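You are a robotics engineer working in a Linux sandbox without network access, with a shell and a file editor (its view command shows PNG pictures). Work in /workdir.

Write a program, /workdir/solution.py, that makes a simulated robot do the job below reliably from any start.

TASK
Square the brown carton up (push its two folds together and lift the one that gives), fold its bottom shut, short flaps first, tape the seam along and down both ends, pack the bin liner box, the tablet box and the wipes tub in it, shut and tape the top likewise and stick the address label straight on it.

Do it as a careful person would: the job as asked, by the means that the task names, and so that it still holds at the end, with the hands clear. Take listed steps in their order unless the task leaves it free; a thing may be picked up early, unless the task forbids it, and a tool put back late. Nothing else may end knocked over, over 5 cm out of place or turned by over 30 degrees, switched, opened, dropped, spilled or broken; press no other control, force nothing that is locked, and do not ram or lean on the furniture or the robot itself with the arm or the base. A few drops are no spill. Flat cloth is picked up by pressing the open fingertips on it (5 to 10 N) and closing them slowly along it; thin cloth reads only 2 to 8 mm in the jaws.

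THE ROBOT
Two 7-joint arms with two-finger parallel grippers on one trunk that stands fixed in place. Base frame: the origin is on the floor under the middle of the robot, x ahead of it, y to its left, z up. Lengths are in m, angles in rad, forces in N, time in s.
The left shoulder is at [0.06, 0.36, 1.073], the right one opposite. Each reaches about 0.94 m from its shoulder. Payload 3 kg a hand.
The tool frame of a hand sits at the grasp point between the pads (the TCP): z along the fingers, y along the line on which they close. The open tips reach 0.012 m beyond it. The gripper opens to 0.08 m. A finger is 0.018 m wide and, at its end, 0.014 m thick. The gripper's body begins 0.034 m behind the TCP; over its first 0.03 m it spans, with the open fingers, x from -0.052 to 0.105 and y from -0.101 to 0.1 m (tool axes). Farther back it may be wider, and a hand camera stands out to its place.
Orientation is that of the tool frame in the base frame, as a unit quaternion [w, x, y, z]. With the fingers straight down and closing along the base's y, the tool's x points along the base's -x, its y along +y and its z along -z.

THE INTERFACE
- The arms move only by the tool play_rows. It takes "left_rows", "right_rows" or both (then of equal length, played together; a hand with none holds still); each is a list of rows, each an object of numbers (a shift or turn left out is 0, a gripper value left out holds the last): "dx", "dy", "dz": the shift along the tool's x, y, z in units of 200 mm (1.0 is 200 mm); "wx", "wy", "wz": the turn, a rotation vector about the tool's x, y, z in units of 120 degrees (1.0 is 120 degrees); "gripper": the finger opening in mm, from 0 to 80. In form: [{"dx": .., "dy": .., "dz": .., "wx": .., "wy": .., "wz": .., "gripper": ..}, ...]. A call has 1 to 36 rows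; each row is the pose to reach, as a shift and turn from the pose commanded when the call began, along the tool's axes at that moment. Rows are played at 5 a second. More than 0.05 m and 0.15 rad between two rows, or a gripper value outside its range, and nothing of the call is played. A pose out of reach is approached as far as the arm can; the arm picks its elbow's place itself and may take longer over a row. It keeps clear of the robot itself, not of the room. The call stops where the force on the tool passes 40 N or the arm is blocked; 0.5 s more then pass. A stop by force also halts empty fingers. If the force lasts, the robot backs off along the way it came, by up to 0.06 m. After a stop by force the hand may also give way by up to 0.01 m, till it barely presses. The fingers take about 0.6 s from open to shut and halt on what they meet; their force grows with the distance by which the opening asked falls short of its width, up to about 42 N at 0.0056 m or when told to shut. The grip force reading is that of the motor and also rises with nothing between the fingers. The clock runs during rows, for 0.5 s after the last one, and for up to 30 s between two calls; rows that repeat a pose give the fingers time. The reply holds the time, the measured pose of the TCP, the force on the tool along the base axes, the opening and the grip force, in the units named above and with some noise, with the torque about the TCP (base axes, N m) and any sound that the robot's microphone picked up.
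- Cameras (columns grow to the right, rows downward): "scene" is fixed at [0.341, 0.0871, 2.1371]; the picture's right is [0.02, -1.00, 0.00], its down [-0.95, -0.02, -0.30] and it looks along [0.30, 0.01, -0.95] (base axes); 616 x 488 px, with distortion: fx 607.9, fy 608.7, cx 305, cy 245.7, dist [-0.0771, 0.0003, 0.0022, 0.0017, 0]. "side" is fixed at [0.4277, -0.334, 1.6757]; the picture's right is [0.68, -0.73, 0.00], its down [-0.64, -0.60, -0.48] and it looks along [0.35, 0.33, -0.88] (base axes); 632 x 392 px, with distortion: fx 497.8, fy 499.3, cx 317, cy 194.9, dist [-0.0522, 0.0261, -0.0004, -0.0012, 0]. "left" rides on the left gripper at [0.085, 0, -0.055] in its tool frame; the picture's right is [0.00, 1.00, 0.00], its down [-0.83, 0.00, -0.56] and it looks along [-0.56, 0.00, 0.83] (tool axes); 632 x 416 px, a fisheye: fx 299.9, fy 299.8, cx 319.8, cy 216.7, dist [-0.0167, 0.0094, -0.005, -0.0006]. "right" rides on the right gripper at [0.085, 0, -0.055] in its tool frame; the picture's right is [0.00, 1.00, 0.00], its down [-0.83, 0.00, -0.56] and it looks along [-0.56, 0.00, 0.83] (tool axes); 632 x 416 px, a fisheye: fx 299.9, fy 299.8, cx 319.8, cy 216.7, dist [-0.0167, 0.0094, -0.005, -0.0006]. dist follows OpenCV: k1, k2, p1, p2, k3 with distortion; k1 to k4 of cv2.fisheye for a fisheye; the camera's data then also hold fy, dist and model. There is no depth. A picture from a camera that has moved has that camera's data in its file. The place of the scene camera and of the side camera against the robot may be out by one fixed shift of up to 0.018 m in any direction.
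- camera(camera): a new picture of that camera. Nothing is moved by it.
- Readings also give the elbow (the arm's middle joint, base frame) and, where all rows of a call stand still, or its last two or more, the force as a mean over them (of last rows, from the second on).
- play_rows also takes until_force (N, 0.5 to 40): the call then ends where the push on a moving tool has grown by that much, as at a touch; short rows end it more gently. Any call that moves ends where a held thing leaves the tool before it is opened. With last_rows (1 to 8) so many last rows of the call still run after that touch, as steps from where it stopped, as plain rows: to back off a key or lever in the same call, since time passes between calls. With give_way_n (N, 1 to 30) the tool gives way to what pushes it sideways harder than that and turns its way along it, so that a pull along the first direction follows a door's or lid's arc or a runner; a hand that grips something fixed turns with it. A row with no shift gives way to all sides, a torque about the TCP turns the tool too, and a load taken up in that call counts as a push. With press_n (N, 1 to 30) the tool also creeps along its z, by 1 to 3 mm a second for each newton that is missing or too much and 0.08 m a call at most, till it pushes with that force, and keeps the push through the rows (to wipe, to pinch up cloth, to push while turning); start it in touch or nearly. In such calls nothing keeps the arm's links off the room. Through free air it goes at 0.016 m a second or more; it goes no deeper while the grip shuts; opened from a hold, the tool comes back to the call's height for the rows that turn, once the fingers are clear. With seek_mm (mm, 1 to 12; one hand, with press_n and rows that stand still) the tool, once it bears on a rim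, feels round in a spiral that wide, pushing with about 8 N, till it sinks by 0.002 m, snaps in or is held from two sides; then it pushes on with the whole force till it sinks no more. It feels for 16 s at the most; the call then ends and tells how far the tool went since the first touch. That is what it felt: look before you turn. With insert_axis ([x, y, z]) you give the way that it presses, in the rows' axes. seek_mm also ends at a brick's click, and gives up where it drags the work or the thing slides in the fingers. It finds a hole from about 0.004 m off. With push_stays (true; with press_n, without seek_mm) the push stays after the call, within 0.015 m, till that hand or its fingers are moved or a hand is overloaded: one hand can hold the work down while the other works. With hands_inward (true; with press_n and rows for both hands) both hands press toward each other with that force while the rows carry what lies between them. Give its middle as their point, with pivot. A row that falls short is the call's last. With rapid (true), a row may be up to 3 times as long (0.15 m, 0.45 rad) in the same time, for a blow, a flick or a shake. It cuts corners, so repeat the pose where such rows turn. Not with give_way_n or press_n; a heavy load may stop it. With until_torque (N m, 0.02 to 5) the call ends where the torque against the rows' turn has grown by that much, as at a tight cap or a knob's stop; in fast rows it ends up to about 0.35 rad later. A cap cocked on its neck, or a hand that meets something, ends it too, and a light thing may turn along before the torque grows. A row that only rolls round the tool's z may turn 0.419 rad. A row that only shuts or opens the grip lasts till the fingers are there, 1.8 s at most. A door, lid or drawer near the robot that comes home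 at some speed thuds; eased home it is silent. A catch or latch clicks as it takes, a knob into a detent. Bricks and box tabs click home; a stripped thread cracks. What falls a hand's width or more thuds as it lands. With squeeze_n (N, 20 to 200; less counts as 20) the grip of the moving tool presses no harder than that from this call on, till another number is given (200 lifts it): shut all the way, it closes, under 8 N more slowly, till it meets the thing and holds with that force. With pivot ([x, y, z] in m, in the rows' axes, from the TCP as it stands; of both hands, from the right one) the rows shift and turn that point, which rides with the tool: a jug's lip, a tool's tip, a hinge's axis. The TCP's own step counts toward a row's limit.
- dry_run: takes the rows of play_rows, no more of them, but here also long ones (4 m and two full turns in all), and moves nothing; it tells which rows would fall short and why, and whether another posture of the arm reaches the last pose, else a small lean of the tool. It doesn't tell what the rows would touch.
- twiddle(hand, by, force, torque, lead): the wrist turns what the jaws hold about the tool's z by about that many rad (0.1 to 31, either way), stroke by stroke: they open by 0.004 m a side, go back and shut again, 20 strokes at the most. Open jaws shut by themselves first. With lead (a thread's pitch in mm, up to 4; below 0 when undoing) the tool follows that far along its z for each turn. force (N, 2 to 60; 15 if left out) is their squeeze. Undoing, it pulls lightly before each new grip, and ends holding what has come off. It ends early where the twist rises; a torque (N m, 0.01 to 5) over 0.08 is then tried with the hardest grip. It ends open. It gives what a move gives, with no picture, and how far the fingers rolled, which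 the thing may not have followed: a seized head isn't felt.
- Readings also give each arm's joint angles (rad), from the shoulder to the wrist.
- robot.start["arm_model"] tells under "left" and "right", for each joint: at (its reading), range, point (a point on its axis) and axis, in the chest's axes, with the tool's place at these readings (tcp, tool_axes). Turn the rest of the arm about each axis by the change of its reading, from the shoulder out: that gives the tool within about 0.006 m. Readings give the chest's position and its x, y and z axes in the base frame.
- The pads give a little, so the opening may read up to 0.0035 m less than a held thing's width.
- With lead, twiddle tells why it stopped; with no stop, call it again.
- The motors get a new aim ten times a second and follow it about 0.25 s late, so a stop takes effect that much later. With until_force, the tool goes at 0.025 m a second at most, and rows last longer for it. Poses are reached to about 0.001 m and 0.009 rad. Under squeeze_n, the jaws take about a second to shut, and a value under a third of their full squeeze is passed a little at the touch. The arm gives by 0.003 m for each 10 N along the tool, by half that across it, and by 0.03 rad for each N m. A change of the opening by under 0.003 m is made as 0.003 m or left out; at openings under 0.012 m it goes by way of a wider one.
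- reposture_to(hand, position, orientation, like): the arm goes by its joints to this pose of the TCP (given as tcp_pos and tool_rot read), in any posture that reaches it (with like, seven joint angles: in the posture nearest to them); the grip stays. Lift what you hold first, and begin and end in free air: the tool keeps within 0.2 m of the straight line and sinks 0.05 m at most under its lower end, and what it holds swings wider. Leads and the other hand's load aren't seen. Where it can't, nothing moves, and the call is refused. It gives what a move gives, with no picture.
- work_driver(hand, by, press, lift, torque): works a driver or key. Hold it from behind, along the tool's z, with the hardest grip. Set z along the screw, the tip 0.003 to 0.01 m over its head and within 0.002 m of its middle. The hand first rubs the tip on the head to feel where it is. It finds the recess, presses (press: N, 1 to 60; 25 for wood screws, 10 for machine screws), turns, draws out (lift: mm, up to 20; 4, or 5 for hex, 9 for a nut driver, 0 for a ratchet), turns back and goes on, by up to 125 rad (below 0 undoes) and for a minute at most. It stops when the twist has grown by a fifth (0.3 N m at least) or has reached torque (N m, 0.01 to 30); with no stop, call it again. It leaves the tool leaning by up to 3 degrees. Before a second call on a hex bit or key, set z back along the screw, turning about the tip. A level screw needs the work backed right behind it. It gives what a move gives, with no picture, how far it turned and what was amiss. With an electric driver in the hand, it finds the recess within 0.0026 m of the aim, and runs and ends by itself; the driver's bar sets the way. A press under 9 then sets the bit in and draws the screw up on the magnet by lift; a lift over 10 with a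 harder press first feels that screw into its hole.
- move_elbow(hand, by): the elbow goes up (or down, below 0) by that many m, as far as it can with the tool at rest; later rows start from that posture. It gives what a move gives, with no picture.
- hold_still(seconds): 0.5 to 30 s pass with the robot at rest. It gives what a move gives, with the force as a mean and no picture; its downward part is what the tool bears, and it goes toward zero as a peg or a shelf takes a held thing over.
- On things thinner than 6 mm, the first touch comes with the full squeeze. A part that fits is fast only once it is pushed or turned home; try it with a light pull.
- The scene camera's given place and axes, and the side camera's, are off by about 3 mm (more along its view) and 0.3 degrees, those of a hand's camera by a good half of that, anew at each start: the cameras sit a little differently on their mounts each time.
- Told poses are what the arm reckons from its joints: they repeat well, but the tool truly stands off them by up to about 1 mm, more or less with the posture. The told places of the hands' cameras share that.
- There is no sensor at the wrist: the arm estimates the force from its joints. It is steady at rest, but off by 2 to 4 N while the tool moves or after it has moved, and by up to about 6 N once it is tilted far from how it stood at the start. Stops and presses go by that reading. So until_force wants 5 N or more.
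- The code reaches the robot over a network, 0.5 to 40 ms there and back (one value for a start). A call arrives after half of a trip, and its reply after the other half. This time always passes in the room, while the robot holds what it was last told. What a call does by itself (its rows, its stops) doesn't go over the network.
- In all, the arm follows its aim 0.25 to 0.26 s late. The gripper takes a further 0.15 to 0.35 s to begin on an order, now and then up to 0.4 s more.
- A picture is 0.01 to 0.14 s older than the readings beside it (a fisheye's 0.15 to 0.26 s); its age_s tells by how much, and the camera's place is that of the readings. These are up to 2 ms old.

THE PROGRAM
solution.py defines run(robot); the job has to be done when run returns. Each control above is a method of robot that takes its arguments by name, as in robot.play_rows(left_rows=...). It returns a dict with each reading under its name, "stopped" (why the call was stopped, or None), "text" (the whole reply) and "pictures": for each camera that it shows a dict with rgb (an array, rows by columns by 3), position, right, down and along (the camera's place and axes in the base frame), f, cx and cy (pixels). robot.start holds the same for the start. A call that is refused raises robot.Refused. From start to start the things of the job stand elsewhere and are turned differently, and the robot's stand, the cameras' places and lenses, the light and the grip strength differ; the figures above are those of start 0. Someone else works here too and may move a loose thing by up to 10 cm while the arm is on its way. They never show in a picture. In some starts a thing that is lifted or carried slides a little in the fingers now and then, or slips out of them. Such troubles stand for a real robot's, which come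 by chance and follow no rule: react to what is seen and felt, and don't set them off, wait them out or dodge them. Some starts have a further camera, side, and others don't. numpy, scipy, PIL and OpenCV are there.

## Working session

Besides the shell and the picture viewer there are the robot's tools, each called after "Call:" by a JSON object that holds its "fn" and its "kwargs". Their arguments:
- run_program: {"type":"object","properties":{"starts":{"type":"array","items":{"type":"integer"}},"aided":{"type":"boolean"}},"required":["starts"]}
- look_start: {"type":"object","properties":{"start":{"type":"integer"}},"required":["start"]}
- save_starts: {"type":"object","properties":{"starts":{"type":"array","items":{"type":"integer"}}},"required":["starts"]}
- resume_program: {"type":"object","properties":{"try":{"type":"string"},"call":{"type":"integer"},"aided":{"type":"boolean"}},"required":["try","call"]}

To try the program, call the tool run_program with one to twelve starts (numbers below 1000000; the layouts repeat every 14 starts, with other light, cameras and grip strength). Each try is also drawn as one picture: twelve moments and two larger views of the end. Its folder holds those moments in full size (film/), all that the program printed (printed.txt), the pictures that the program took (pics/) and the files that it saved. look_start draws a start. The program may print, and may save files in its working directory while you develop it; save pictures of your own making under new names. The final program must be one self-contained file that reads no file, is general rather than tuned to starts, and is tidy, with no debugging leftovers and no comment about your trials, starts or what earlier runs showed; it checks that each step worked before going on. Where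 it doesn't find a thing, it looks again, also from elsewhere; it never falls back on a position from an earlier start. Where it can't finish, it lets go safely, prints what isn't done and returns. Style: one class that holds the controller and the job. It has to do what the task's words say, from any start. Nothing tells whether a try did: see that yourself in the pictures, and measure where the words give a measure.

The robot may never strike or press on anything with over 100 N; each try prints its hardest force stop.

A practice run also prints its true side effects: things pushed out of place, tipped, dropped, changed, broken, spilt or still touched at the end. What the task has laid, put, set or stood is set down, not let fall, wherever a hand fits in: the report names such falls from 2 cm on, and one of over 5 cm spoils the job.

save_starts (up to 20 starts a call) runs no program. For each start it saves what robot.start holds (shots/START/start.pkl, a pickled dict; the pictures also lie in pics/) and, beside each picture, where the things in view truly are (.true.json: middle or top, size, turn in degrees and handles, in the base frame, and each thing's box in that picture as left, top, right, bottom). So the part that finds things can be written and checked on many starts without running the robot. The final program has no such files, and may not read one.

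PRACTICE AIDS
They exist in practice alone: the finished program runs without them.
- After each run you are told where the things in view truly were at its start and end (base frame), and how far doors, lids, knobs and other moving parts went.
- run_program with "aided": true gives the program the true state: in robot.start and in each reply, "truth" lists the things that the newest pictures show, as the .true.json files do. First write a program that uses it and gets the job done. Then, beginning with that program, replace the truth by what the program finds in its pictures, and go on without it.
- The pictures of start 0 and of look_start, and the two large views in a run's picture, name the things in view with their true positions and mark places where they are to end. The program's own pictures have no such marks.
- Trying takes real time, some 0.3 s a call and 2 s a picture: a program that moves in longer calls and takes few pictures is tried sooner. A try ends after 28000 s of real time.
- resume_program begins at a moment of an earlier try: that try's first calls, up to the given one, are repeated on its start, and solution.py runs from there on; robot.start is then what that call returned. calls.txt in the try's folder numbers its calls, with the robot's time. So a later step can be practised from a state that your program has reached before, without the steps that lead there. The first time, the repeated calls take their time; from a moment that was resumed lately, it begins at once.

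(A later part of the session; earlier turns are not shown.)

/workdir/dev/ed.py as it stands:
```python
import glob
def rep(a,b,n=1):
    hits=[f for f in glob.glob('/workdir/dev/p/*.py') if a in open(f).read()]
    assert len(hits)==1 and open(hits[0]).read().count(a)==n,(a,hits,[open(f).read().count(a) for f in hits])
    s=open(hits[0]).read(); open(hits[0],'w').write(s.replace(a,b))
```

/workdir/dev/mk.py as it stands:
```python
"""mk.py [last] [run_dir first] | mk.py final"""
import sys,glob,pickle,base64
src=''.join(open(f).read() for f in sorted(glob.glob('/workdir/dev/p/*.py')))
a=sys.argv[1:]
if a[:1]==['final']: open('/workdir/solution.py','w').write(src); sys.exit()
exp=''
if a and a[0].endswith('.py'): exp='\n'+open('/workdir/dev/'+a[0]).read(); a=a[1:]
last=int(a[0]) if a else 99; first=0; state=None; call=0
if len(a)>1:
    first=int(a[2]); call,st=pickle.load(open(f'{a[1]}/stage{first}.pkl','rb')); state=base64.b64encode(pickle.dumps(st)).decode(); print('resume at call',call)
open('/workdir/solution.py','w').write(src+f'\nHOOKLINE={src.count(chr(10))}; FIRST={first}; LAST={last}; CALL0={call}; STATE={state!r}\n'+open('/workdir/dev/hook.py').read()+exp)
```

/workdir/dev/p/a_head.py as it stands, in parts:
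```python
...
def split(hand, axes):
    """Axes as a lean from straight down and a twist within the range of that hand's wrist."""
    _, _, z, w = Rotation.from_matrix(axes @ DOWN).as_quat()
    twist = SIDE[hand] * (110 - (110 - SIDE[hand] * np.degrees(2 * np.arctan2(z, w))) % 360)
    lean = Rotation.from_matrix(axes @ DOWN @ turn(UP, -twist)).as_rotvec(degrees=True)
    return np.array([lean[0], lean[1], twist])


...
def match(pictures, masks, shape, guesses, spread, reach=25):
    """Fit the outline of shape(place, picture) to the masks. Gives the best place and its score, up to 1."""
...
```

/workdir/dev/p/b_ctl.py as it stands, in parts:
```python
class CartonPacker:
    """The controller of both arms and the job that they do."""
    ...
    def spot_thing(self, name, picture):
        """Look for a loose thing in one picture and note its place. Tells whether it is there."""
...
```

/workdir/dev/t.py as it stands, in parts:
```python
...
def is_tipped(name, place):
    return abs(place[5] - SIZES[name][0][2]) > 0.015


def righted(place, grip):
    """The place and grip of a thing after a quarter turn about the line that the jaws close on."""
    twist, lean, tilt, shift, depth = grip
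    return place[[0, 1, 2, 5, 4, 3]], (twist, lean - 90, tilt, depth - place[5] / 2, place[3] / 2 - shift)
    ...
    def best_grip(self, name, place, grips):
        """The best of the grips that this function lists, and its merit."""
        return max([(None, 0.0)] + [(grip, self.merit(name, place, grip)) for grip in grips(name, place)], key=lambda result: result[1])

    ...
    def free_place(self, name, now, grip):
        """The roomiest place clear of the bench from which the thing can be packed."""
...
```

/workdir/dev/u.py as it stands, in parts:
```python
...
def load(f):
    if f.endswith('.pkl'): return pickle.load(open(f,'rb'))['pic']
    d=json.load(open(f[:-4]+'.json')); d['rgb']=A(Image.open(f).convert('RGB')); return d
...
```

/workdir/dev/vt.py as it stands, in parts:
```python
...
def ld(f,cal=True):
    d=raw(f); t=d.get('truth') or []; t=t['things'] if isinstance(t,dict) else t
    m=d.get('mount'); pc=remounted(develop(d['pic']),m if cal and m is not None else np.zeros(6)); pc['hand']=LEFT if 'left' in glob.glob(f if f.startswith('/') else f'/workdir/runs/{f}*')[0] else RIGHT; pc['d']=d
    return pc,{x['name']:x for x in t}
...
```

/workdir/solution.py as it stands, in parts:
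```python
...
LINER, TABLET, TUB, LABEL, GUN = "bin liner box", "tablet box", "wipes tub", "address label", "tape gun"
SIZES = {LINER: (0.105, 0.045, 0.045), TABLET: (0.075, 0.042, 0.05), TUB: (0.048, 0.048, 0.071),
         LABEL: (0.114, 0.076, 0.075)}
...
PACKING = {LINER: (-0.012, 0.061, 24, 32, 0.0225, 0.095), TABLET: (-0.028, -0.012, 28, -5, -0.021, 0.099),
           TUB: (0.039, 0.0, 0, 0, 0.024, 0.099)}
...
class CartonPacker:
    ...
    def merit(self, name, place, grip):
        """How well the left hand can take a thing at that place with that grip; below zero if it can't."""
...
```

```bash
cd /workdir/dev; sed -i 's/j.places={k:np.array(\[\*T\[k\]\[.centre.\]\[:2\],wrap(T\[k\]\[.yaw.\]+90\*(k==LABEL),180)\]) for k in SIZES}; j.places\[GUN\]=np.array(\[0.66,-0.419,10\])/j.places={k:np.array([*T[k]["centre"][:2],wrap(T[k]["yaw"]+90*(k==LABEL),180),*SIZES[k][0]]) for k in SIZES if k!=GUN}; j.places[GUN]=np.array([0.66,-0.419,10,*SIZES[GUN][0]])/' fake.py
cat > t_st.py <<'EOF'
from vt import *
class R: start=pickle.load(open('/workdir/shots/0/start.pkl','rb'))
j=CartonPacker(R); j.bench=-0.06; j.carton=np.array([0.66,-0.06,0,0,-42,-42,0,0.]); j.top=.8525
for name in PACKING:
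    for size in SIZES[name]:
        for yaw in (0,45,90,135):
            place=np.r_[0.68,0.3,yaw,size]; j.places={name:place}
            t0=time.time(); g,m=j.best_grip(name,place,j.moving_grips); o=f'{name} {size} {yaw} tipped {is_tipped(name,place)} move {g} {m:.4f} pack {j.best_grip(name,place,j.packing_grips)}'
            if g is not None and is_tipped(name,place):
                p2,g2=righted(place,g); f=j.free_place(name,p2,g2); o+=f'\n     -> {f} {np.round(g2,3)} merit {j.merit(name,f,g2):.4f} t {time.time()-t0:.1f}'
            print(o)
EOF
python3 t_st.py; ls /workdir/runs | tail -30 | tr '\n' ' '
```

```text
bin liner box (0.105, 0.045, 0.045) 0 tipped False move (0, 0, 0, 0, 0.005) 0.0110 pack ((0, 24, 0, 0, 0.007), np.float64(0.008870967741935484))
bin liner box (0.105, 0.045, 0.045) 45 tipped False move (0, 0, 0, 0, 0.005) 0.0110 pack ((0, 24, 0, 0, 0.007), np.float64(0.008870967741935484))
bin liner box (0.105, 0.045, 0.045) 90 tipped False move (0, 0, 0, 0, 0.005) 0.0110 pack ((0, 24, 0, 0, 0.007), np.float64(0.008870967741935484))
bin liner box (0.105, 0.045, 0.045) 135 tipped False move (180, 0, 0, 0, 0.005) 0.0110 pack ((180, 24, 0, 0, 0.007), np.float64(0.008870967741935484))
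bin liner box (0.045, 0.045, 0.105) 0 tipped True move (90, 60, 0, np.float64(0.006499999999999999), 0.02) 0.0061 pack (None, 0.0)
     -> [0.68  0.3   0.    0.105 0.045 0.045] [ 90.    -30.      0.     -0.032   0.016] merit 0.0010 t 0.3
bin liner box (0.045, 0.045, 0.105) 45 tipped True move (180, 60, 0, np.float64(0.006499999999999999), 0.02) 0.0061 pack (None, 0.0)
     -> [ 0.69   0.29  30.     0.105  0.045  0.045] [180.    -30.      0.     -0.032   0.016] merit 0.0044 t 0.1
bin liner box (0.045, 0.045, 0.105) 90 tipped True move (0, 60, 0, np.float64(0.006499999999999999), 0.02) 0.0061 pack (None, 0.0)
     -> [ 0.69   0.29  90.     0.105  0.045  0.045] [  0.    -30.      0.     -0.032   0.016] merit 0.0044 t 0.1
bin liner box (0.045, 0.045, 0.105) 135 tipped True move (90, 60, 0, np.float64(0.006499999999999999), 0.02) 0.0061 pack (None, 0.0)
     -> [  0.68    0.3   135.      0.105   0.045   0.045] [ 90.    -30.      0.     -0.032   0.016] merit 0.0010 t 0.3
tablet box (0.075, 0.042, 0.05) 0 tipped False move (0, 0, 0, 0, 0.005) 0.0110 pack ((0, 28, 0, 0, 0.007), np.float64(0.008593749999999999))
tablet box (0.075, 0.042, 0.05) 45 tipped False move (0, 0, 0, 0, 0.005) 0.0110 pack ((0, 28, 0, 0, 0.007), np.float64(0.008593749999999999))
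tablet box (0.075, 0.042, 0.05) 90 tipped False move (0, 0, 0, 0, 0.005) 0.0110 pack ((0, 28, 0, 0, 0.007), np.float64(0.008593749999999999))
tablet box (0.075, 0.042, 0.05) 135 tipped False move (180, 0, 0, 0, 0.005) 0.0110 pack ((180, 28, 0, 0, 0.007), np.float64(0.008593749999999999))
tablet box (0.075, 0.05, 0.042) 0 tipped False move (0, 0, 0, 0, 0.005) 0.0110 pack ((0, 28, 0, 0, 0.007), np.float64(0.008593749999999999))
tablet box (0.075, 0.05, 0.042) 45 tipped False move (0, 0, 0, 0, 0.005) 0.0110 pack ((0, 28, 0, 0, 0.007), np.float64(0.008593749999999999))
tablet box (0.075, 0.05, 0.042) 90 tipped False move (0, 0, 0, 0, 0.005) 0.0110 pack ((0, 28, 0, 0, 0.007), np.float64(0.008593749999999999))
tablet box (0.075, 0.05, 0.042) 135 tipped False move (180, 0, 0, 0, 0.005) 0.0110 pack ((180, 28, 0, 0, 0.007), np.float64(0.008593749999999999))
tablet box (0.05, 0.042, 0.075) 0 tipped True move (180, 55, 0, np.float64(0.009000000000000001), 0.02) 0.0060 pack (None, 0.0)
     -> [0.69  0.29  0.    0.075 0.042 0.05 ] [180.    -35.      0.     -0.017   0.016] merit 0.0034 t 0.0
tablet box (0.05, 0.042, 0.075) 45 tipped True move (180, 55, 0, np.float64(0.009000000000000001), 0.02) 0.0060 pack (None, 0.0)
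     -> [ 0.69   0.29  30.     0.075  0.042  0.05 ] [180.    -35.      0.     -0.017   0.016] merit 0.0049 t 0.1
tablet box (0.05, 0.042, 0.075) 90 tipped True move (0, 55, 0, np.float64(0.009000000000000001), 0.02) 0.0060 pack (None, 0.0)
     -> [ 0.69   0.29  90.     0.075  0.042  0.05 ] [  0.    -35.      0.     -0.017   0.016] merit 0.0049 t 0.0
tablet box (0.05, 0.042, 0.075) 135 tipped True move (180, 55, 0, np.float64(0.009000000000000001), 0.02) 0.0040 pack (None, 0.0)
     -> [  0.69    0.29  120.      0.075   0.042   0.05 ] [180.    -35.      0.     -0.017   0.016] merit 0.0049 t 0.0
wipes tub (0.048, 0.048, 0.071) 0 tipped False move (0, 0, 0, 0, 0.005) 0.0110 pack ((0, 0, 0, 0, 0.007), np.float64(0.011))
wipes tub (0.048, 0.048, 0.071) 45 tipped False move (0, 0, 0, 0, 0.005) 0.0110 pack ((0, 0, 0, 0, 0.007), np.float64(0.011))
wipes tub (0.048, 0.048, 0.071) 90 tipped False move (0, 0, 0, 0, 0.005) 0.0110 pack ((0, 0, 0, 0, 0.007), np.float64(0.011))
wipes tub (0.048, 0.048, 0.071) 135 tipped False move (30, 0, 0, 0, 0.005) 0.0110 pack ((30, 0, 0, 0, 0.007), np.float64(0.011))
wipes tub (0.071, 0.048, 0.048) 0 tipped True move (180, 50, 0, np.float64(0.019499999999999997), 0.02) 0.0045 pack (None, 0.0)
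     -> [0.66  0.29  0.    0.048 0.048 0.071] [180.    -40.      0.     -0.004   0.016] merit 0.0065 t 0.1
wipes tub (0.071, 0.048, 0.048) 45 tipped True move (180, 50, 0, np.float64(0.019499999999999997), 0.02) 0.0045 pack (None, 0.0)
     -> [ 0.69   0.29  30.     0.048  0.048  0.071] [180.    -40.      0.     -0.004   0.016] merit 0.0064 t 0.1
wipes tub (0.071, 0.048, 0.048) 90 tipped True move (0, 50, 0, np.float64(0.019499999999999997), 0.02) 0.0045 pack (None, 0.0)
     -> [ 0.69   0.29  90.     0.048  0.048  0.071] [  0.    -40.      0.     -0.004   0.016] merit 0.0072 t 0.1
wipes tub (0.071, 0.048, 0.048) 135 tipped True move (180, 45, 0, np.float64(0.019499999999999997), 0.02) 0.0038 pack (None, 0.0)
     -> [  0.69    0.29  120.      0.048   0.048   0.071] [180.    -45.      0.     -0.004   0.016] merit 0.0068 t 0.1
050_start33 050_start35 050_start36 051_start33 052_start33 053_start42 053_start43 053_start44 053_start45 054_start42 055_start42 056_start43 056_start44 056_start45 056_start46 057_start45 058_start45 059_start45 060_start45 061_start46 062_start42 063_start44 064_start0 064_start10 064_start11 064_start9 065_start12 065_start13 065_start47 065_start9 
```

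```bash
cd /workdir/dev; python3 - <<'EOF'
from ed import rep
rep("""    return place[[0, 1, 2, 5, 4, 3]], (twist, lean - 90, tilt, depth - place[5] / 2, place[3] / 2 - shift)""",
"""    return np.r_[place[:2], place[2] + twist, place[:2:-1]], (0, lean - 90, tilt, depth - place[5] / 2, place[3] / 2 - shift)""")
EOF
python3 t_st.py | grep -A1 "tipped True" | head -12
cat > t_st2.py <<'EOF'
from vt import *
import re
class R: start=pickle.load(open('/workdir/shots/0/start.pkl','rb'))
j=CartonPacker(R); j.lifted={LINER,TABLET,TUB}
for run in sys.argv[1:]:
    lines=open(f'/workdir/runs/{run}/log.txt').read().split('\n'); last=None
    for l in lines:
        m=re.match(r'(\d+) pic left',l)
        if m: last=int(m.group(1))
        m=re.match(r'   SPOT (bin liner box|tablet box|wipes tub) ',l)
        if m:
            name=m.group(1); pc,T=ld(f'{run}/c{last:03d}'); j.places={k:np.r_[v[:3],SIZES[k][0]] for k,v in pc['d']['places'].items()}
            t0=time.time(); r=j.spot_thing(name,pc); t=T.get(name)
            print(run,last,name,r,j.places.get(name),t and (t['centre'],t['yaw'],t['tilt']),f'{time.time()-t0:.1f}s')
EOF
python3 t_st2.py 065_start13 065_start9 064_start0 064_start10 065_start12
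```

```text
bin liner box (0.045, 0.045, 0.105) 0 tipped True move (90, 60, 0, np.float64(0.006499999999999999), 0.02) 0.0061 pack (None, 0.0)
     -> [ 0.69   0.29  90.     0.105  0.045  0.045] [  0.    -30.      0.     -0.032   0.016] merit 0.0044 t 0.1
bin liner box (0.045, 0.045, 0.105) 45 tipped True move (180, 60, 0, np.float64(0.006499999999999999), 0.02) 0.0061 pack (None, 0.0)
     -> [  0.69    0.29  210.      0.105   0.045   0.045] [  0.    -30.      0.     -0.032   0.016] merit 0.0044 t 0.1
bin liner box (0.045, 0.045, 0.105) 90 tipped True move (0, 60, 0, np.float64(0.006499999999999999), 0.02) 0.0061 pack (None, 0.0)
     -> [ 0.69   0.29  90.     0.105  0.045  0.045] [  0.    -30.      0.     -0.032   0.016] merit 0.0044 t 0.1
bin liner box (0.045, 0.045, 0.105) 135 tipped True move (90, 60, 0, np.float64(0.006499999999999999), 0.02) 0.0061 pack (None, 0.0)
     -> [  0.69    0.29  210.      0.105   0.045   0.045] [  0.    -30.      0.     -0.032   0.016] merit 0.0044 t 0.1
--
tablet box (0.05, 0.042, 0.075) 0 tipped True move (180, 55, 0, np.float64(0.009000000000000001), 0.02) 0.0060 pack (None, 0.0)
     -> [  0.69    0.29  180.      0.075   0.042   0.05 ] [  0.    -35.      0.     -0.017   0.016] merit 0.0034 t 0.1
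tablet box (0.05, 0.042, 0.075) 45 tipped True move (180, 55, 0, np.float64(0.009000000000000001), 0.02) 0.0060 pack (None, 0.0)
065_start13 11 bin liner box True [  0.7427   0.1512 -40.9381   0.105    0.045    0.045 ] ([0.743, 0.15, 0.772], 139.0, 0) 0.1s
065_start13 11 tablet box True [ 0.5821  0.1575 70.1063  0.075   0.042   0.05  ] ([0.583, 0.156, 0.775], 70.0, 0) 0.3s
065_start13 11 wipes tub True [0.6518 0.3038 0.     0.048  0.048  0.071 ] ([0.654, 0.302, 0.785], -14.0, 0) 0.4s
065_start13 15 tablet box True [ 0.583   0.1577 69.7518  0.075   0.042   0.05  ] ([0.583, 0.156, 0.775], 70.0, 0) 0.2s
065_start13 22 tablet box True [ 0.605   0.0789 72.0211  0.075   0.042   0.05  ] ([0.605, 0.078, 0.775], 71.0, 0) 0.2s
065_start13 24 tablet box True [ 0.6051  0.0795 71.1169  0.075   0.042   0.05  ] ([0.605, 0.078, 0.775], 71.0, 0) 0.2s
065_start13 35 bin liner box True [  0.7414   0.1508 -40.5741   0.105    0.045    0.045 ] ([0.743, 0.15, 0.772], 139.0, 0) 0.1s
065_start13 227 bin liner box True [0.6922 0.4421 0.0982 0.105  0.045  0.045 ] ([0.692, 0.44, 0.772], -180.0, 0) 0.1s
065_start13 250 bin liner box True [ 0.6912  0.4447 -3.268   0.105   0.045   0.045 ] ([0.691, 0.443, 0.772], 177.0, 0) 0.1s
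065_start13 268 tablet box True [ 0.7795  0.3209 60.4478  0.075   0.042   0.05  ] ([0.78, 0.319, 0.775], 60.0, 0) 0.2s
065_start13 286 wipes tub True [0.652 0.305 0.    0.048 0.048 0.071] ([0.654, 0.302, 0.785], -14.0, 0) 0.4s
065_start9 11 bin liner box True [  0.7591   0.2853 -50.0952   0.105    0.045    0.045 ] ([0.76, 0.286, 0.772], -50.0, 0) 0.1s
065_start9 11 tablet box True [ 0.7596  0.1588 71.6955  0.075   0.042   0.05  ] ([0.76, 0.159, 0.775], 72.0, 0) 0.3s
065_start9 11 wipes tub True [0.5845 0.1728 0.     0.048  0.048  0.071 ] ([0.586, 0.172, 0.785], -101.0, 0) 0.4s
065_start9 15 wipes tub True [0.5833 0.1725 0.     0.048  0.048  0.071 ] ([0.586, 0.172, 0.785], -101.0, 0) 0.3s
065_start9 26 tablet box True [ 0.7607  0.16   71.5259  0.075   0.042   0.05  ] ([0.76, 0.159, 0.775], 72.0, 0) 0.2s
065_start9 225 bin liner box True [  0.7597   0.2857 -50.293    0.105    0.045    0.045 ] ([0.76, 0.286, 0.772], -50.0, 0) 0.1s
065_start9 244 tablet box True [ 0.6604  0.4089 60.2253  0.075   0.042   0.05  ] ([0.66, 0.409, 0.775], 60.0, 0) 0.2s
065_start9 263 wipes tub True [0.6004 0.2595 0.     0.048  0.048  0.071 ] ([0.603, 0.259, 0.785], -101.0, 0) 0.4s
064_start0 11 bin liner box True [  0.7082   0.3968 -83.1999   0.105    0.045    0.045 ] ([0.708, 0.396, 0.772], 97.0, 0) 0.1s
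064_start0 11 tablet box True [ 0.7688  0.2622 53.3085  0.075   0.042   0.05  ] ([0.768, 0.261, 0.775], -127.0, 0) 0.3s
064_start0 11 wipes tub True [0.6059 0.3339 0.     0.048  0.048  0.071 ] ([0.607, 0.333, 0.785], 42.0, 0) 0.4s
064_start0 197 bin liner box True [  0.6665   0.31   -84.0687   0.105    0.045    0.045 ] ([0.668, 0.309, 0.772], 96.0, 0) 0.2s
064_start0 199 bin liner box True [  0.6685   0.3102 -84.1109   0.105    0.045    0.045 ] ([0.668, 0.309, 0.772], 96.0, 0) 0.1s
064_start0 210 bin liner box True [ 0.7188  0.4397 89.8026  0.105   0.045   0.045 ] ([0.719, 0.439, 0.772], 90.0, 0) 0.1s
064_start0 229 tablet box True [ 0.7682  0.2609 53.2914  0.075   0.042   0.05  ] ([0.768, 0.261, 0.775], -127.0, 0) 0.2s
064_start0 248 wipes tub True [0.6056 0.3351 0.     0.048  0.048  0.071 ] ([0.607, 0.333, 0.785], 42.0, 0) 0.4s
064_start10 11 bin liner box True [  0.7429   0.3336 -52.6193   0.105    0.045    0.045 ] ([0.742, 0.334, 0.772], -53.0, 0) 0.2s
064_start10 11 tablet box True [  0.7178   0.1718 -46.5665   0.075    0.042    0.05  ] ([0.717, 0.171, 0.775], -47.0, 0) 0.3s
064_start10 11 wipes tub True [0.6208 0.1938 0.     0.048  0.048  0.071 ] ([0.622, 0.192, 0.785], -139.0, 0) 0.5s
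064_start10 15 wipes tub True [0.6198 0.1935 0.     0.048  0.048  0.071 ] ([0.622, 0.192, 0.785], -139.0, 0) 0.3s
064_start10 26 tablet box True [  0.717    0.1713 -46.3225   0.075    0.042    0.05  ] ([0.717, 0.171, 0.775], -47.0, 0) 0.2s
064_start10 256 bin liner box True [  0.7426   0.3347 -53.0047   0.105    0.045    0.045 ] ([0.742, 0.334, 0.772], -53.0, 0) 0.1s
064_start10 267 bin liner box True [  0.7516   0.4416 -59.9786   0.105    0.045    0.045 ] ([0.751, 0.44, 0.772], -60.0, 0) 0.1s
064_start10 285 tablet box True [ 0.6006  0.4107 89.8238  0.075   0.042   0.05  ] ([0.601, 0.41, 0.775], -90.0, 0) 0.3s
064_start10 303 wipes tub True [0.5997 0.2608 0.     0.048  0.048  0.071 ] ([0.602, 0.258, 0.785], -139.0, 0) 0.3s
065_start12 11 bin liner box True [ 0.8407  0.4113 77.9074  0.105   0.045   0.045 ] ([0.84, 0.412, 0.772], -102.0, 0) 0.1s
065_start12 11 tablet box True [ 0.7665  0.2314 82.268   0.075   0.042   0.05  ] ([0.767, 0.232, 0.775], -97.0, 0) 0.3s
065_start12 11 wipes tub True [0.6264 0.2272 0.     0.048  0.048  0.071 ] ([0.628, 0.227, 0.785], -112.0, 0) 0.3s
065_start12 15 wipes tub True [0.625  0.2276 0.     0.048  0.048  0.071 ] ([0.628, 0.227, 0.785], -112.0, 0) 0.3s
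065_start12 208 bin liner box True [ 0.8403  0.4115 77.5269  0.105   0.045   0.045 ] ([0.84, 0.412, 0.772], -102.0, 0) 0.1s
065_start12 226 tablet box True [ 0.767   0.2318 82.4021  0.075   0.042   0.05  ] ([0.767, 0.232, 0.775], -97.0, 0) 0.2s
065_start12 237 tablet box True [  0.7511   0.2899 -89.8914   0.075    0.042    0.05  ] ([0.751, 0.29, 0.775], -90.0, 0) 0.2s
065_start12 255 wipes tub True [0.6312 0.2599 0.     0.048  0.048  0.071 ] ([0.633, 0.26, 0.785], -112.0, 0) 0.3s
```

```bash
cd /workdir/dev; python3 mk.py
```

```text
(no output)
```

Call:
{"fn": "run_program", "kwargs": {"starts": [11,12,47,1,2,3], "aided": true}}

```text
start 11: the program ran to its end; ended at 935 s after 381 calls; force stops 0; side effects: none; picture: runs/066_start11/film.png
truly, at the start (base frame, m): brown carton middle [0.683, 0.018, 0.752], turned -90.0 degrees; bin liner box middle [0.695, 0.217, 0.772], turned -25.0 degrees; brown carton inside top [0.639, 0.019, 0.828], turned -90.0 degrees; tablet box middle [0.757, 0.425, 0.775], turned -90.0 degrees; wipes tub middle [0.592, 0.198, 0.785], turned 127.0 degrees; address label middle [0.875, 0.31, 0.825], turned -90.0 degrees; brown carton back bottom flap middle [0.594, -0.131, 0.761], turned to 0.0 degrees (shut 90.0, open 0.0); brown carton front bottom flap middle [0.595, 0.019, 0.752], turned to 0.0 degrees (shut 90.0, open 0.0); brown carton right bottom flap middle [0.597, -0.166, 0.754], turned to -0.0 degrees (shut 90.0, open 0.0); brown carton left bottom flap middle [0.599, 0.054, 0.758], turned to 0.0 degrees (shut 90.0, open 0.0)
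truly, at the end (base frame, m): brown carton middle [0.662, -0.172, 0.802], turned -179.0 degrees; bin liner box middle [0.597, -0.109, 0.78], turned 91.0 degrees; brown carton inside top [0.661, -0.095, 0.758], turned -179.0 degrees; tablet box middle [0.671, -0.124, 0.778], turned -89.0 degrees; wipes tub middle [0.744, -0.093, 0.781], turned 2.0 degrees; address label middle [0.65, -0.058, 0.855], turned -88.0 degrees; brown carton front top flap middle [0.662, -0.134, 0.853], turned to 89.9 degrees (shut 90.0, open 0.0); brown carton back top flap middle [0.657, -0.056, 0.853], turned to 90.0 degrees (shut 90.0, open 0.0); brown carton back wall middle [0.656, -0.018, 0.802], turned to 91.6 degrees (shut 90.0, open 0.0); brown carton right top flap middle [0.585, -0.095, 0.849], turned to 89.7 degrees (shut 90.0, open 0.0); brown carton left top flap middle [0.733, -0.095, 0.849], turned to 89.7 degrees (shut 90.0, open 0.0); red tape gun middle [0.755, -0.384, 0.779], turned 11.0 degrees; brown carton right wall middle [0.547, -0.096, 0.802], turned to 88.4 degrees (shut 90.0, open 0.0); brown carton front bottom flap middle [0.662, -0.134, 0.752], turned to 90.0 degrees (shut 90.0, open 0.0); brown carton back bottom flap middle [0.657, -0.056, 0.752], turned to 90.0 degrees (shut 90.0, open 0.0); brown carton left wall middle [0.771, -0.093, 0.802], turned to 88.4 degrees (shut 90.0, open 0.0)
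truly, parts that move: brown carton back bottom flap turns from 90 (shut) to 0 (open) degrees: 0 at the start, -75.7 to 90.3 on the way, 90 at the end; brown carton front bottom flap turns from 90 (shut) to 0 (open) degrees: 0 at the start, -75.3 to 90.3 on the way, 90 at the end; brown carton right bottom flap turns from 90 (shut) to 0 (open) degrees: -0 at the start, -0 to 107.6 on the way, 89.7 at the end; brown carton left bottom flap turns from 90 (shut) to 0 (open) degrees: 0 at the start, -0.8 to 107.8 on the way, 89.7 at the end; brown carton right wall turns from 90 (shut) to 0 (open) degrees: 2 at the start, 2 to 134.6 on the way, 88.4 at the end; brown carton back wall turns from 90 (shut) to 0 (open) degrees: 178 at the start, 45.4 to 178 on the way, 91.6 at the end; brown carton left wall turns from 90 (shut) to 0 (open) degrees: 2 at the start, 2 to 134.6 on the way, 88.4 at the end; brown carton right top flap turns from 90 (shut) to 0 (open) degrees: -0 at the start, -0 to 108.2 on the way, 89.7 at the end
trouble in packing the goods : the arm was stopped: stopped in row 17 (left hand): the held thing left the tool; the commanded pose is now th
trouble in packing the goods : the arm was stopped: stopped in row 19 (left hand): the held thing left the tool; the commanded pose is now th
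The carton is packed, taped and labelled.

start 12: the program ran to its end; ended at 889 s after 372 calls; force stops 0; side effects: none; picture: runs/066_start12/film.png
truly, at the start (base frame, m): bin liner box middle [0.84, 0.412, 0.772], turned -102.0 degrees; brown carton inside top [0.643, 0.052, 0.828], turned -94.0 degrees; tablet box middle [0.767, 0.232, 0.775], turned -97.0 degrees; wipes tub middle [0.628, 0.227, 0.785], turned -112.0 degrees; address label middle [0.917, 0.241, 0.825], turned -97.0 degrees; brown carton back bottom flap middle [0.589, -0.094, 0.761], turned to 0.0 degrees (shut 90.0, open 0.0); brown carton right bottom flap middle [0.59, -0.13, 0.754], turned to -0.0 degrees (shut 90.0, open 0.0); brown carton back wall middle [0.677, -0.1, 0.761], turned to 178.0 degrees (shut 90.0, open 0.0); brown carton right wall middle [0.675, -0.136, 0.754], turned to 2.0 degrees (shut 90.0, open 0.0); brown carton front bottom flap middle [0.599, 0.055, 0.752], turned to 0.0 degrees (shut 90.0, open 0.0); brown carton right top flap middle [0.76, -0.141, 0.754], turned to -0.0 degrees (shut 90.0, open 0.0); brown carton back top flap middle [0.766, -0.106, 0.761], turned to 0.0 degrees (shut 90.0, open 0.0); brown carton left bottom flap middle [0.605, 0.09, 0.758], turned to 0.0 degrees (shut 90.0, open 0.0); brown carton left wall middle [0.69, 0.084, 0.758], turned to 2.0 degrees (shut 90.0, open 0.0); brown carton front top flap middle [0.776, 0.043, 0.752], turned to 0.0 degrees (shut 90.0, open 0.0); brown carton left top flap middle [0.775, 0.078, 0.758], turned to 0.0 degrees (shut 90.0, open 0.0)
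truly, at the end (base frame, m): brown carton middle [0.67, -0.129, 0.802], turned -177.0 degrees; bin liner box middle [0.6, -0.066, 0.78], turned 92.0 degrees; brown carton inside top [0.666, -0.052, 0.758], turned -177.0 degrees; tablet box middle [0.675, -0.081, 0.778], turned -88.0 degrees; wipes tub middle [0.661, -0.011, 0.789], turned -19.0 degrees; address label middle [0.659, -0.017, 0.855], turned -87.0 degrees; brown carton front top flap middle [0.668, -0.091, 0.853], turned to 90.2 degrees (shut 90.0, open 0.0); brown carton back top flap middle [0.658, -0.014, 0.853], turned to 90.2 degrees (shut 90.0, open 0.0); brown carton back wall middle [0.656, 0.024, 0.802], turned to 92.6 degrees (shut 90.0, open 0.0); brown carton right top flap middle [0.589, -0.054, 0.849], turned to 89.9 degrees (shut 90.0, open 0.0); brown carton left top flap middle [0.737, -0.05, 0.849], turned to 89.9 degrees (shut 90.0, open 0.0); brown carton right wall middle [0.551, -0.057, 0.802], turned to 87.4 degrees (shut 90.0, open 0.0); brown carton left wall middle [0.775, -0.047, 0.802], turned to 87.4 degrees (shut 90.0, open 0.0); brown carton front bottom flap middle [0.668, -0.091, 0.752], turned to 90.0 degrees (shut 90.0, open 0.0); brown carton back bottom flap middle [0.658, -0.014, 0.752], turned to 90.0 degrees (shut 90.0, open 0.0); brown carton right bottom flap middle [0.589, -0.054, 0.755], turned to 89.7 degrees (shut 90.0, open 0.0)
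truly, parts that move: brown carton back bottom flap turns from 90 (shut) to 0 (open) degrees: 0 at the start, -75 to 90.3 on the way, 90 at the end; brown carton right bottom flap turns from 90 (shut) to 0 (open) degrees: -0 at the start, -0 to 107.1 on the way, 89.7 at the end; brown carton back wall turns from 90 (shut) to 0 (open) degrees: 178 at the start, 45.4 to 178 on the way, 92.6 at the end; brown carton right wall turns from 90 (shut) to 0 (open) degrees: 2 at the start, 2 to 134.6 on the way, 87.4 at the end; brown carton front bottom flap turns from 90 (shut) to 0 (open) degrees: 0 at the start, -75.7 to 90.3 on the way, 90 at the end; brown carton right top flap turns from 90 (shut) to 0 (open) degrees: -0 at the start, -0 to 107.5 on the way, 89.9 at the end; brown carton back top flap turns from 90 (shut) to 0 (open) degrees: 0 at the start, -74.4 to 90.3 on the way, 90.2 at the end; brown carton left bottom flap turns from 90 (shut) to 0 (open) degrees: 0 at the start, 0 to 106.1 on the way, 89.7 at the end
The carton is packed, taped and labelled.

start 47: the program ran to its end; ended at 914 s after 376 calls; force stops 0; side effects: none; picture: runs/066_start47/film.png
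truly, at the start (base frame, m): brown carton middle [0.705, 0.005, 0.752], turned -93.0 degrees; bin liner box middle [0.695, 0.293, 0.772], turned 153.0 degrees; brown carton inside top [0.661, 0.008, 0.828], turned -93.0 degrees; tablet box middle [0.928, 0.144, 0.775], turned 61.0 degrees; wipes tub middle [0.607, 0.204, 0.785], turned -92.0 degrees; address label middle [0.857, 0.331, 0.825], turned -60.0 degrees; brown carton back bottom flap middle [0.608, -0.14, 0.761], turned to 0.0 degrees (shut 90.0, open 0.0); brown carton back wall middle [0.697, -0.145, 0.761], turned to 178.0 degrees (shut 90.0, open 0.0); brown carton back top flap middle [0.786, -0.15, 0.761], turned to 0.0 degrees (shut 90.0, open 0.0); brown carton front bottom flap middle [0.617, 0.01, 0.752], turned to 0.0 degrees (shut 90.0, open 0.0); brown carton left bottom flap middle [0.623, 0.045, 0.758], turned to 0.0 degrees (shut 90.0, open 0.0); brown carton left wall middle [0.707, 0.04, 0.758], turned to 2.0 degrees (shut 90.0, open 0.0); red tape gun middle [0.758, -0.416, 0.779], turned 24.0 degrees; brown carton front top flap middle [0.794, 0.0, 0.752], turned to 0.0 degrees (shut 90.0, open 0.0); brown carton left top flap middle [0.792, 0.035, 0.758], turned to 0.0 degrees (shut 90.0, open 0.0)
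truly, at the end (base frame, m): brown carton middle [0.66, -0.125, 0.802], turned -179.0 degrees; bin liner box middle [0.595, -0.061, 0.78], turned 90.0 degrees; brown carton inside top [0.658, -0.049, 0.758], turned -179.0 degrees; tablet box middle [0.669, -0.076, 0.778], turned 92.0 degrees; wipes tub middle [0.656, -0.005, 0.789], turned 0.0 degrees; address label middle [0.657, -0.014, 0.855], turned -89.0 degrees; brown carton back top flap middle [0.655, -0.01, 0.853], turned to 90.0 degrees (shut 90.0, open 0.0); brown carton front top flap middle [0.659, -0.087, 0.853], turned to 90.0 degrees (shut 90.0, open 0.0); brown carton back wall middle [0.654, 0.028, 0.802], turned to 91.0 degrees (shut 90.0, open 0.0); brown carton right top flap middle [0.583, -0.05, 0.849], turned to 89.7 degrees (shut 90.0, open 0.0); brown carton left top flap middle [0.73, -0.047, 0.849], turned to 89.7 degrees (shut 90.0, open 0.0); brown carton right wall middle [0.545, -0.051, 0.802], turned to 89.0 degrees (shut 90.0, open 0.0); brown carton left wall middle [0.769, -0.046, 0.802], turned to 89.0 degrees (shut 90.0, open 0.0); brown carton back bottom flap middle [0.655, -0.01, 0.752], turned to 90.0 degrees (shut 90.0, open 0.0); brown carton front bottom flap middle [0.659, -0.087, 0.752], turned to 90.0 degrees (shut 90.0, open 0.0); brown carton left bottom flap middle [0.73, -0.047, 0.755], turned to 89.7 degrees (shut 90.0, open 0.0)
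truly, parts that move: brown carton back bottom flap turns from 90 (shut) to 0 (open) degrees: 0 at the start, -73.8 to 90.3 on the way, 90 at the end; brown carton back wall turns from 90 (shut) to 0 (open) degrees: 178 at the start, 45.1 to 178 on the way, 91 at the end; brown carton back top flap turns from 90 (shut) to 0 (open) degrees: 0 at the start, -74.6 to 90.3 on the way, 90 at the end; brown carton front bottom flap turns from 90 (shut) to 0 (open) degrees: 0 at the start, -74.9 to 90.3 on the way, 90 at the end; brown carton left bottom flap turns from 90 (shut) to 0 (open) degrees: 0 at the start, 0 to 106.5 on the way, 89.7 at the end; brown carton left wall turns from 90 (shut) to 0 (open) degrees: 2 at the start, 2 to 134.9 on the way, 89 at the end; brown carton front top flap turns from 90 (shut) to 0 (open) degrees: 0 at the start, -74.7 to 90.2 on the way, 90 at the end; brown carton left top flap turns from 90 (shut) to 0 (open) degrees: 0 at the start, 0 to 108.4 on the way, 89.7 at the end
The carton is packed, taped and labelled.

start 1: the program ran to its end; ended at 898 s after 368 calls; force stops 0; side effects: none; picture: runs/066_start1/film.png
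truly, at the start (base frame, m): brown carton middle [0.74, 0.025, 0.752], turned -90.0 degrees; bin liner box middle [0.655, 0.329, 0.772], turned 119.0 degrees; brown carton inside top [0.695, 0.025, 0.828], turned -90.0 degrees; tablet box middle [0.798, 0.194, 0.775], turned -126.0 degrees; wipes tub middle [0.719, 0.227, 0.785], turned 177.0 degrees; address label middle [0.875, 0.31, 0.825], turned -90.0 degrees; brown carton back bottom flap middle [0.651, -0.125, 0.761], turned to 0.0 degrees (shut 90.0, open 0.0); brown carton right bottom flap middle [0.655, -0.16, 0.754], turned to -0.0 degrees (shut 90.0, open 0.0); brown carton back wall middle [0.74, -0.125, 0.761], turned to 178.0 degrees (shut 90.0, open 0.0); brown carton right wall middle [0.74, -0.16, 0.754], turned to 2.0 degrees (shut 90.0, open 0.0); brown carton front bottom flap middle [0.651, 0.025, 0.752], turned to 0.0 degrees (shut 90.0, open 0.0); brown carton back top flap middle [0.829, -0.125, 0.761], turned to 0.0 degrees (shut 90.0, open 0.0); brown carton right top flap middle [0.825, -0.16, 0.754], turned to -0.0 degrees (shut 90.0, open 0.0); brown carton left bottom flap middle [0.655, 0.06, 0.758], turned to 0.0 degrees (shut 90.0, open 0.0); brown carton left wall middle [0.74, 0.06, 0.758], turned to 2.0 degrees (shut 90.0, open 0.0); brown carton front top flap middle [0.829, 0.025, 0.752], turned to 0.0 degrees (shut 90.0, open 0.0)
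truly, at the end (base frame, m): brown carton middle [0.667, -0.171, 0.802], turned -178.0 degrees; bin liner box middle [0.6, -0.11, 0.78], turned -88.0 degrees; brown carton inside top [0.664, -0.094, 0.758], turned -178.0 degrees; tablet box middle [0.679, -0.123, 0.778], turned 92.0 degrees; wipes tub middle [0.663, -0.054, 0.789], turned -91.0 degrees; address label middle [0.659, -0.056, 0.855], turned -88.0 degrees; brown carton back top flap middle [0.661, -0.056, 0.853], turned to 90.2 degrees (shut 90.0, open 0.0); brown carton front top flap middle [0.666, -0.133, 0.853], turned to 90.2 degrees (shut 90.0, open 0.0); brown carton back wall middle [0.659, -0.017, 0.802], turned to 90.7 degrees (shut 90.0, open 0.0); brown carton right top flap middle [0.59, -0.097, 0.849], turned to 89.9 degrees (shut 90.0, open 0.0); brown carton left top flap middle [0.737, -0.091, 0.849], turned to 89.9 degrees (shut 90.0, open 0.0); red tape gun middle [0.754, -0.384, 0.779], turned 10.0 degrees; brown carton right wall middle [0.552, -0.099, 0.802], turned to 89.3 degrees (shut 90.0, open 0.0); brown carton left wall middle [0.775, -0.089, 0.802], turned to 89.3 degrees (shut 90.0, open 0.0); brown carton back bottom flap middle [0.661, -0.056, 0.752], turned to 90.0 degrees (shut 90.0, open 0.0); brown carton front bottom flap middle [0.666, -0.133, 0.752], turned to 90.0 degrees (shut 90.0, open 0.0)
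truly, parts that move: brown carton back bottom flap turns from 90 (shut) to 0 (open) degrees: 0 at the start, -74.3 to 90.3 on the way, 90 at the end; brown carton right bottom flap turns from 90 (shut) to 0 (open) degrees: -0 at the start, -0 to 106.8 on the way, 89.7 at the end; brown carton back wall turns from 90 (shut) to 0 (open) degrees: 178 at the start, 45.6 to 178 on the way, 90.7 at the end; brown carton right wall turns from 90 (shut) to 0 (open) degrees: 2 at the start, 2 to 134.4 on the way, 89.3 at the end; brown carton front bottom flap turns from 90 (shut) to 0 (open) degrees: 0 at the start, -74.8 to 90.3 on the way, 90 at the end; brown carton back top flap turns from 90 (shut) to 0 (open) degrees: 0 at the start, -73.4 to 90.3 on the way, 90.2 at the end; brown carton right top flap turns from 90 (shut) to 0 (open) degrees: -0 at the start, -0 to 106.6 on the way, 89.9 at the end; brown carton left bottom flap turns from 90 (shut) to 0 (open) degrees: 0 at the start, -0.9 to 106.4 on the way, 89.7 at the end
The carton is packed, taped and labelled.

start 2: the program ran to its end; ended at 976 s after 407 calls; force stops 0; side effects: none; picture: runs/066_start2/film.png
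truly, at the start (base frame, m): brown carton middle [0.668, -0.035, 0.752], turned -60.0 degrees; bin liner box middle [0.729, 0.339, 0.772], turned 157.0 degrees; brown carton inside top [0.629, -0.057, 0.828], turned -60.0 degrees; tablet box middle [0.764, 0.22, 0.775], turned -75.0 degrees; wipes tub middle [0.843, 0.211, 0.785], turned 99.0 degrees; address label middle [0.853, 0.32, 0.825], turned -87.0 degrees; brown carton left bottom flap middle [0.577, -0.047, 0.758], turned to 0.0 degrees (shut 90.0, open 0.0); brown carton front bottom flap middle [0.591, -0.079, 0.752], turned to 0.0 degrees (shut 90.0, open 0.0); brown carton back bottom flap middle [0.665, -0.209, 0.761], turned to 0.0 degrees (shut 90.0, open 0.0); brown carton left wall middle [0.65, -0.004, 0.758], turned to 2.0 degrees (shut 90.0, open 0.0); brown carton back wall middle [0.742, -0.165, 0.761], turned to 178.0 degrees (shut 90.0, open 0.0); brown carton right bottom flap middle [0.686, -0.238, 0.754], turned to -0.0 degrees (shut 90.0, open 0.0); brown carton right wall middle [0.76, -0.195, 0.754], turned to 2.0 degrees (shut 90.0, open 0.0); brown carton left top flap middle [0.724, 0.038, 0.758], turned to 0.0 degrees (shut 90.0, open 0.0); brown carton front top flap middle [0.745, 0.009, 0.752], turned to 0.0 degrees (shut 90.0, open 0.0); brown carton back top flap middle [0.82, -0.121, 0.761], turned to 0.0 degrees (shut 90.0, open 0.0)
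truly, at the end (base frame, m): brown carton middle [0.665, -0.148, 0.802], turned -178.0 degrees; bin liner box middle [0.598, -0.086, 0.78], turned 93.0 degrees; brown carton inside top [0.662, -0.072, 0.758], turned -178.0 degrees; tablet box middle [0.674, -0.097, 0.778], turned 93.0 degrees; wipes tub middle [0.66, -0.028, 0.789], turned -169.0 degrees; address label middle [0.657, -0.034, 0.855], turned -86.0 degrees; brown carton front top flap middle [0.663, -0.11, 0.853], turned to 90.2 degrees (shut 90.0, open 0.0); brown carton back top flap middle [0.659, -0.033, 0.853], turned to 90.2 degrees (shut 90.0, open 0.0); brown carton back wall middle [0.658, 0.005, 0.802], turned to 90.3 degrees (shut 90.0, open 0.0); brown carton right top flap middle [0.588, -0.075, 0.849], turned to 89.9 degrees (shut 90.0, open 0.0); brown carton left top flap middle [0.735, -0.068, 0.849], turned to 89.9 degrees (shut 90.0, open 0.0); brown carton right wall middle [0.55, -0.076, 0.802], turned to 89.7 degrees (shut 90.0, open 0.0); brown carton left wall middle [0.773, -0.067, 0.802], turned to 89.7 degrees (shut 90.0, open 0.0); brown carton front bottom flap middle [0.663, -0.11, 0.752], turned to 90.0 degrees (shut 90.0, open 0.0); brown carton back bottom flap middle [0.659, -0.033, 0.752], turned to 90.0 degrees (shut 90.0, open 0.0); brown carton right bottom flap middle [0.588, -0.075, 0.755], turned to 89.7 degrees (shut 90.0, open 0.0)
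truly, parts that move: brown carton left bottom flap turns from 90 (shut) to 0 (open) degrees: 0 at the start, 0 to 108.2 on the way, 89.7 at the end; brown carton front bottom flap turns from 90 (shut) to 0 (open) degrees: 0 at the start, -75.5 to 90.3 on the way, 90 at the end; brown carton back bottom flap turns from 90 (shut) to 0 (open) degrees: 0 at the start, -75 to 90.3 on the way, 90 at the end; brown carton left wall turns from 90 (shut) to 0 (open) degrees: 2 at the start, 2 to 134.2 on the way, 89.7 at the end; brown carton back wall turns from 90 (shut) to 0 (open) degrees: 178 at the start, 45.8 to 178 on the way, 90.3 at the end; brown carton right bottom flap turns from 90 (shut) to 0 (open) degrees: -0 at the start, -0 to 107.9 on the way, 89.7 at the end; brown carton right wall turns from 90 (shut) to 0 (open) degrees: 2 at the start, 2 to 134.2 on the way, 89.7 at the end; brown carton left top flap turns from 90 (shut) to 0 (open) degrees: 0 at the start, 0 to 107.9 on the way, 89.9 at the end
trouble in taping the bottom : the tape gun is caught at the far edge
The carton is packed, taped and labelled.

start 3: the program ran to its end; ended at 1063 s after 447 calls; force stops 0; side effects: none; picture: runs/066_start3/film.png
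truly, at the start (base frame, m): brown carton middle [0.652, -0.002, 0.752], turned 74.0 degrees; bin liner box middle [0.676, 0.429, 0.772], turned -156.0 degrees; brown carton inside top [0.695, -0.014, 0.828], turned 74.0 degrees; tablet box middle [0.818, 0.35, 0.775], turned 46.0 degrees; wipes tub middle [0.628, 0.339, 0.785], turned -97.0 degrees; address label middle [0.928, 0.32, 0.825], turned -101.0 degrees; brown carton left wall middle [0.642, -0.036, 0.758], turned to 2.0 degrees (shut 90.0, open 0.0); brown carton left bottom flap middle [0.724, -0.059, 0.758], turned to 0.0 degrees (shut 90.0, open 0.0); brown carton left top flap middle [0.561, -0.012, 0.758], turned to 0.0 degrees (shut 90.0, open 0.0); brown carton front bottom flap middle [0.737, -0.027, 0.752], turned to 0.0 degrees (shut 90.0, open 0.0); brown carton front top flap middle [0.567, 0.022, 0.752], turned to 0.0 degrees (shut 90.0, open 0.0); brown carton right top flap middle [0.621, 0.199, 0.754], turned to -0.0 degrees (shut 90.0, open 0.0); brown carton back top flap middle [0.608, 0.167, 0.761], turned to 0.0 degrees (shut 90.0, open 0.0); brown carton right wall middle [0.703, 0.176, 0.754], turned to 2.0 degrees (shut 90.0, open 0.0); brown carton back wall middle [0.693, 0.142, 0.761], turned to 178.0 degrees (shut 90.0, open 0.0); brown carton back bottom flap middle [0.779, 0.118, 0.761], turned to 0.0 degrees (shut 90.0, open 0.0)
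truly, at the end (base frame, m): brown carton middle [0.659, 0.019, 0.802], turned 1.0 degrees; bin liner box middle [0.602, -0.071, 0.78], turned -88.0 degrees; brown carton inside top [0.66, -0.058, 0.758], turned 1.0 degrees; tablet box middle [0.676, -0.081, 0.778], turned -88.0 degrees; wipes tub middle [0.664, -0.013, 0.789], turned -6.0 degrees; address label middle [0.928, 0.32, 0.825], turned -101.0 degrees; brown carton back top flap middle [0.665, -0.097, 0.853], turned to 90.1 degrees (shut 90.0, open 0.0); brown carton right top flap middle [0.736, -0.057, 0.849], turned to 89.9 degrees (shut 90.0, open 0.0); brown carton front top flap middle [0.66, -0.019, 0.853], turned to 90.2 degrees (shut 90.0, open 0.0); brown carton back wall middle [0.666, -0.135, 0.802], turned to 91.4 degrees (shut 90.0, open 0.0); brown carton left top flap middle [0.589, -0.059, 0.849], turned to 89.9 degrees (shut 90.0, open 0.0); brown carton right wall middle [0.774, -0.056, 0.802], turned to 88.6 degrees (shut 90.0, open 0.0); brown carton right bottom flap middle [0.736, -0.057, 0.755], turned to 89.7 degrees (shut 90.0, open 0.0); brown carton back bottom flap middle [0.665, -0.097, 0.752], turned to 90.0 degrees (shut 90.0, open 0.0); brown carton left wall middle [0.55, -0.061, 0.802], turned to 88.6 degrees (shut 90.0, open 0.0); brown carton front bottom flap middle [0.66, -0.019, 0.752], turned to 90.0 degrees (shut 90.0, open 0.0)
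truly, parts that move: brown carton left wall turns from 90 (shut) to 0 (open) degrees: 2 at the start, 2 to 134.6 on the way, 88.6 at the end; brown carton left bottom flap turns from 90 (shut) to 0 (open) degrees: 0 at the start, 0 to 108.6 on the way, 89.7 at the end; brown carton left top flap turns from 90 (shut) to 0 (open) degrees: 0 at the start, 0 to 106.7 on the way, 89.9 at the end; brown carton front bottom flap turns from 90 (shut) to 0 (open) degrees: 0 at the start, -75.2 to 90.3 on the way, 90 at the end; brown carton front top flap turns from 90 (shut) to 0 (open) degrees: 0 at the start, -74.2 to 90.3 on the way, 90.2 at the end; brown carton right top flap turns from 90 (shut) to 0 (open) degrees: -0 at the start, -0.3 to 109.4 on the way, 89.9 at the end; brown carton back top flap turns from 90 (shut) to 0 (open) degrees: 0 at the start, -74.9 to 90.3 on the way, 90.1 at the end; brown carton right wall turns from 90 (shut) to 0 (open) degrees: 2 at the start, 2 to 134.6 on the way, 88.6 at the end
trouble in sticking the label on : the label isn't on the carton
trouble in sticking the label on : a pose is out of reach
trouble in sticking the label on : a pose is out of reach
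trouble in sticking the label on : a pose is out of reach
trouble in sticking the label on : a pose is out of reach
trouble in sticking the label on : a pose is out of reach
Given up because a pose is out of reach. Not done: sticking the label on; pressing the label down straight; putting the tape gun back
```

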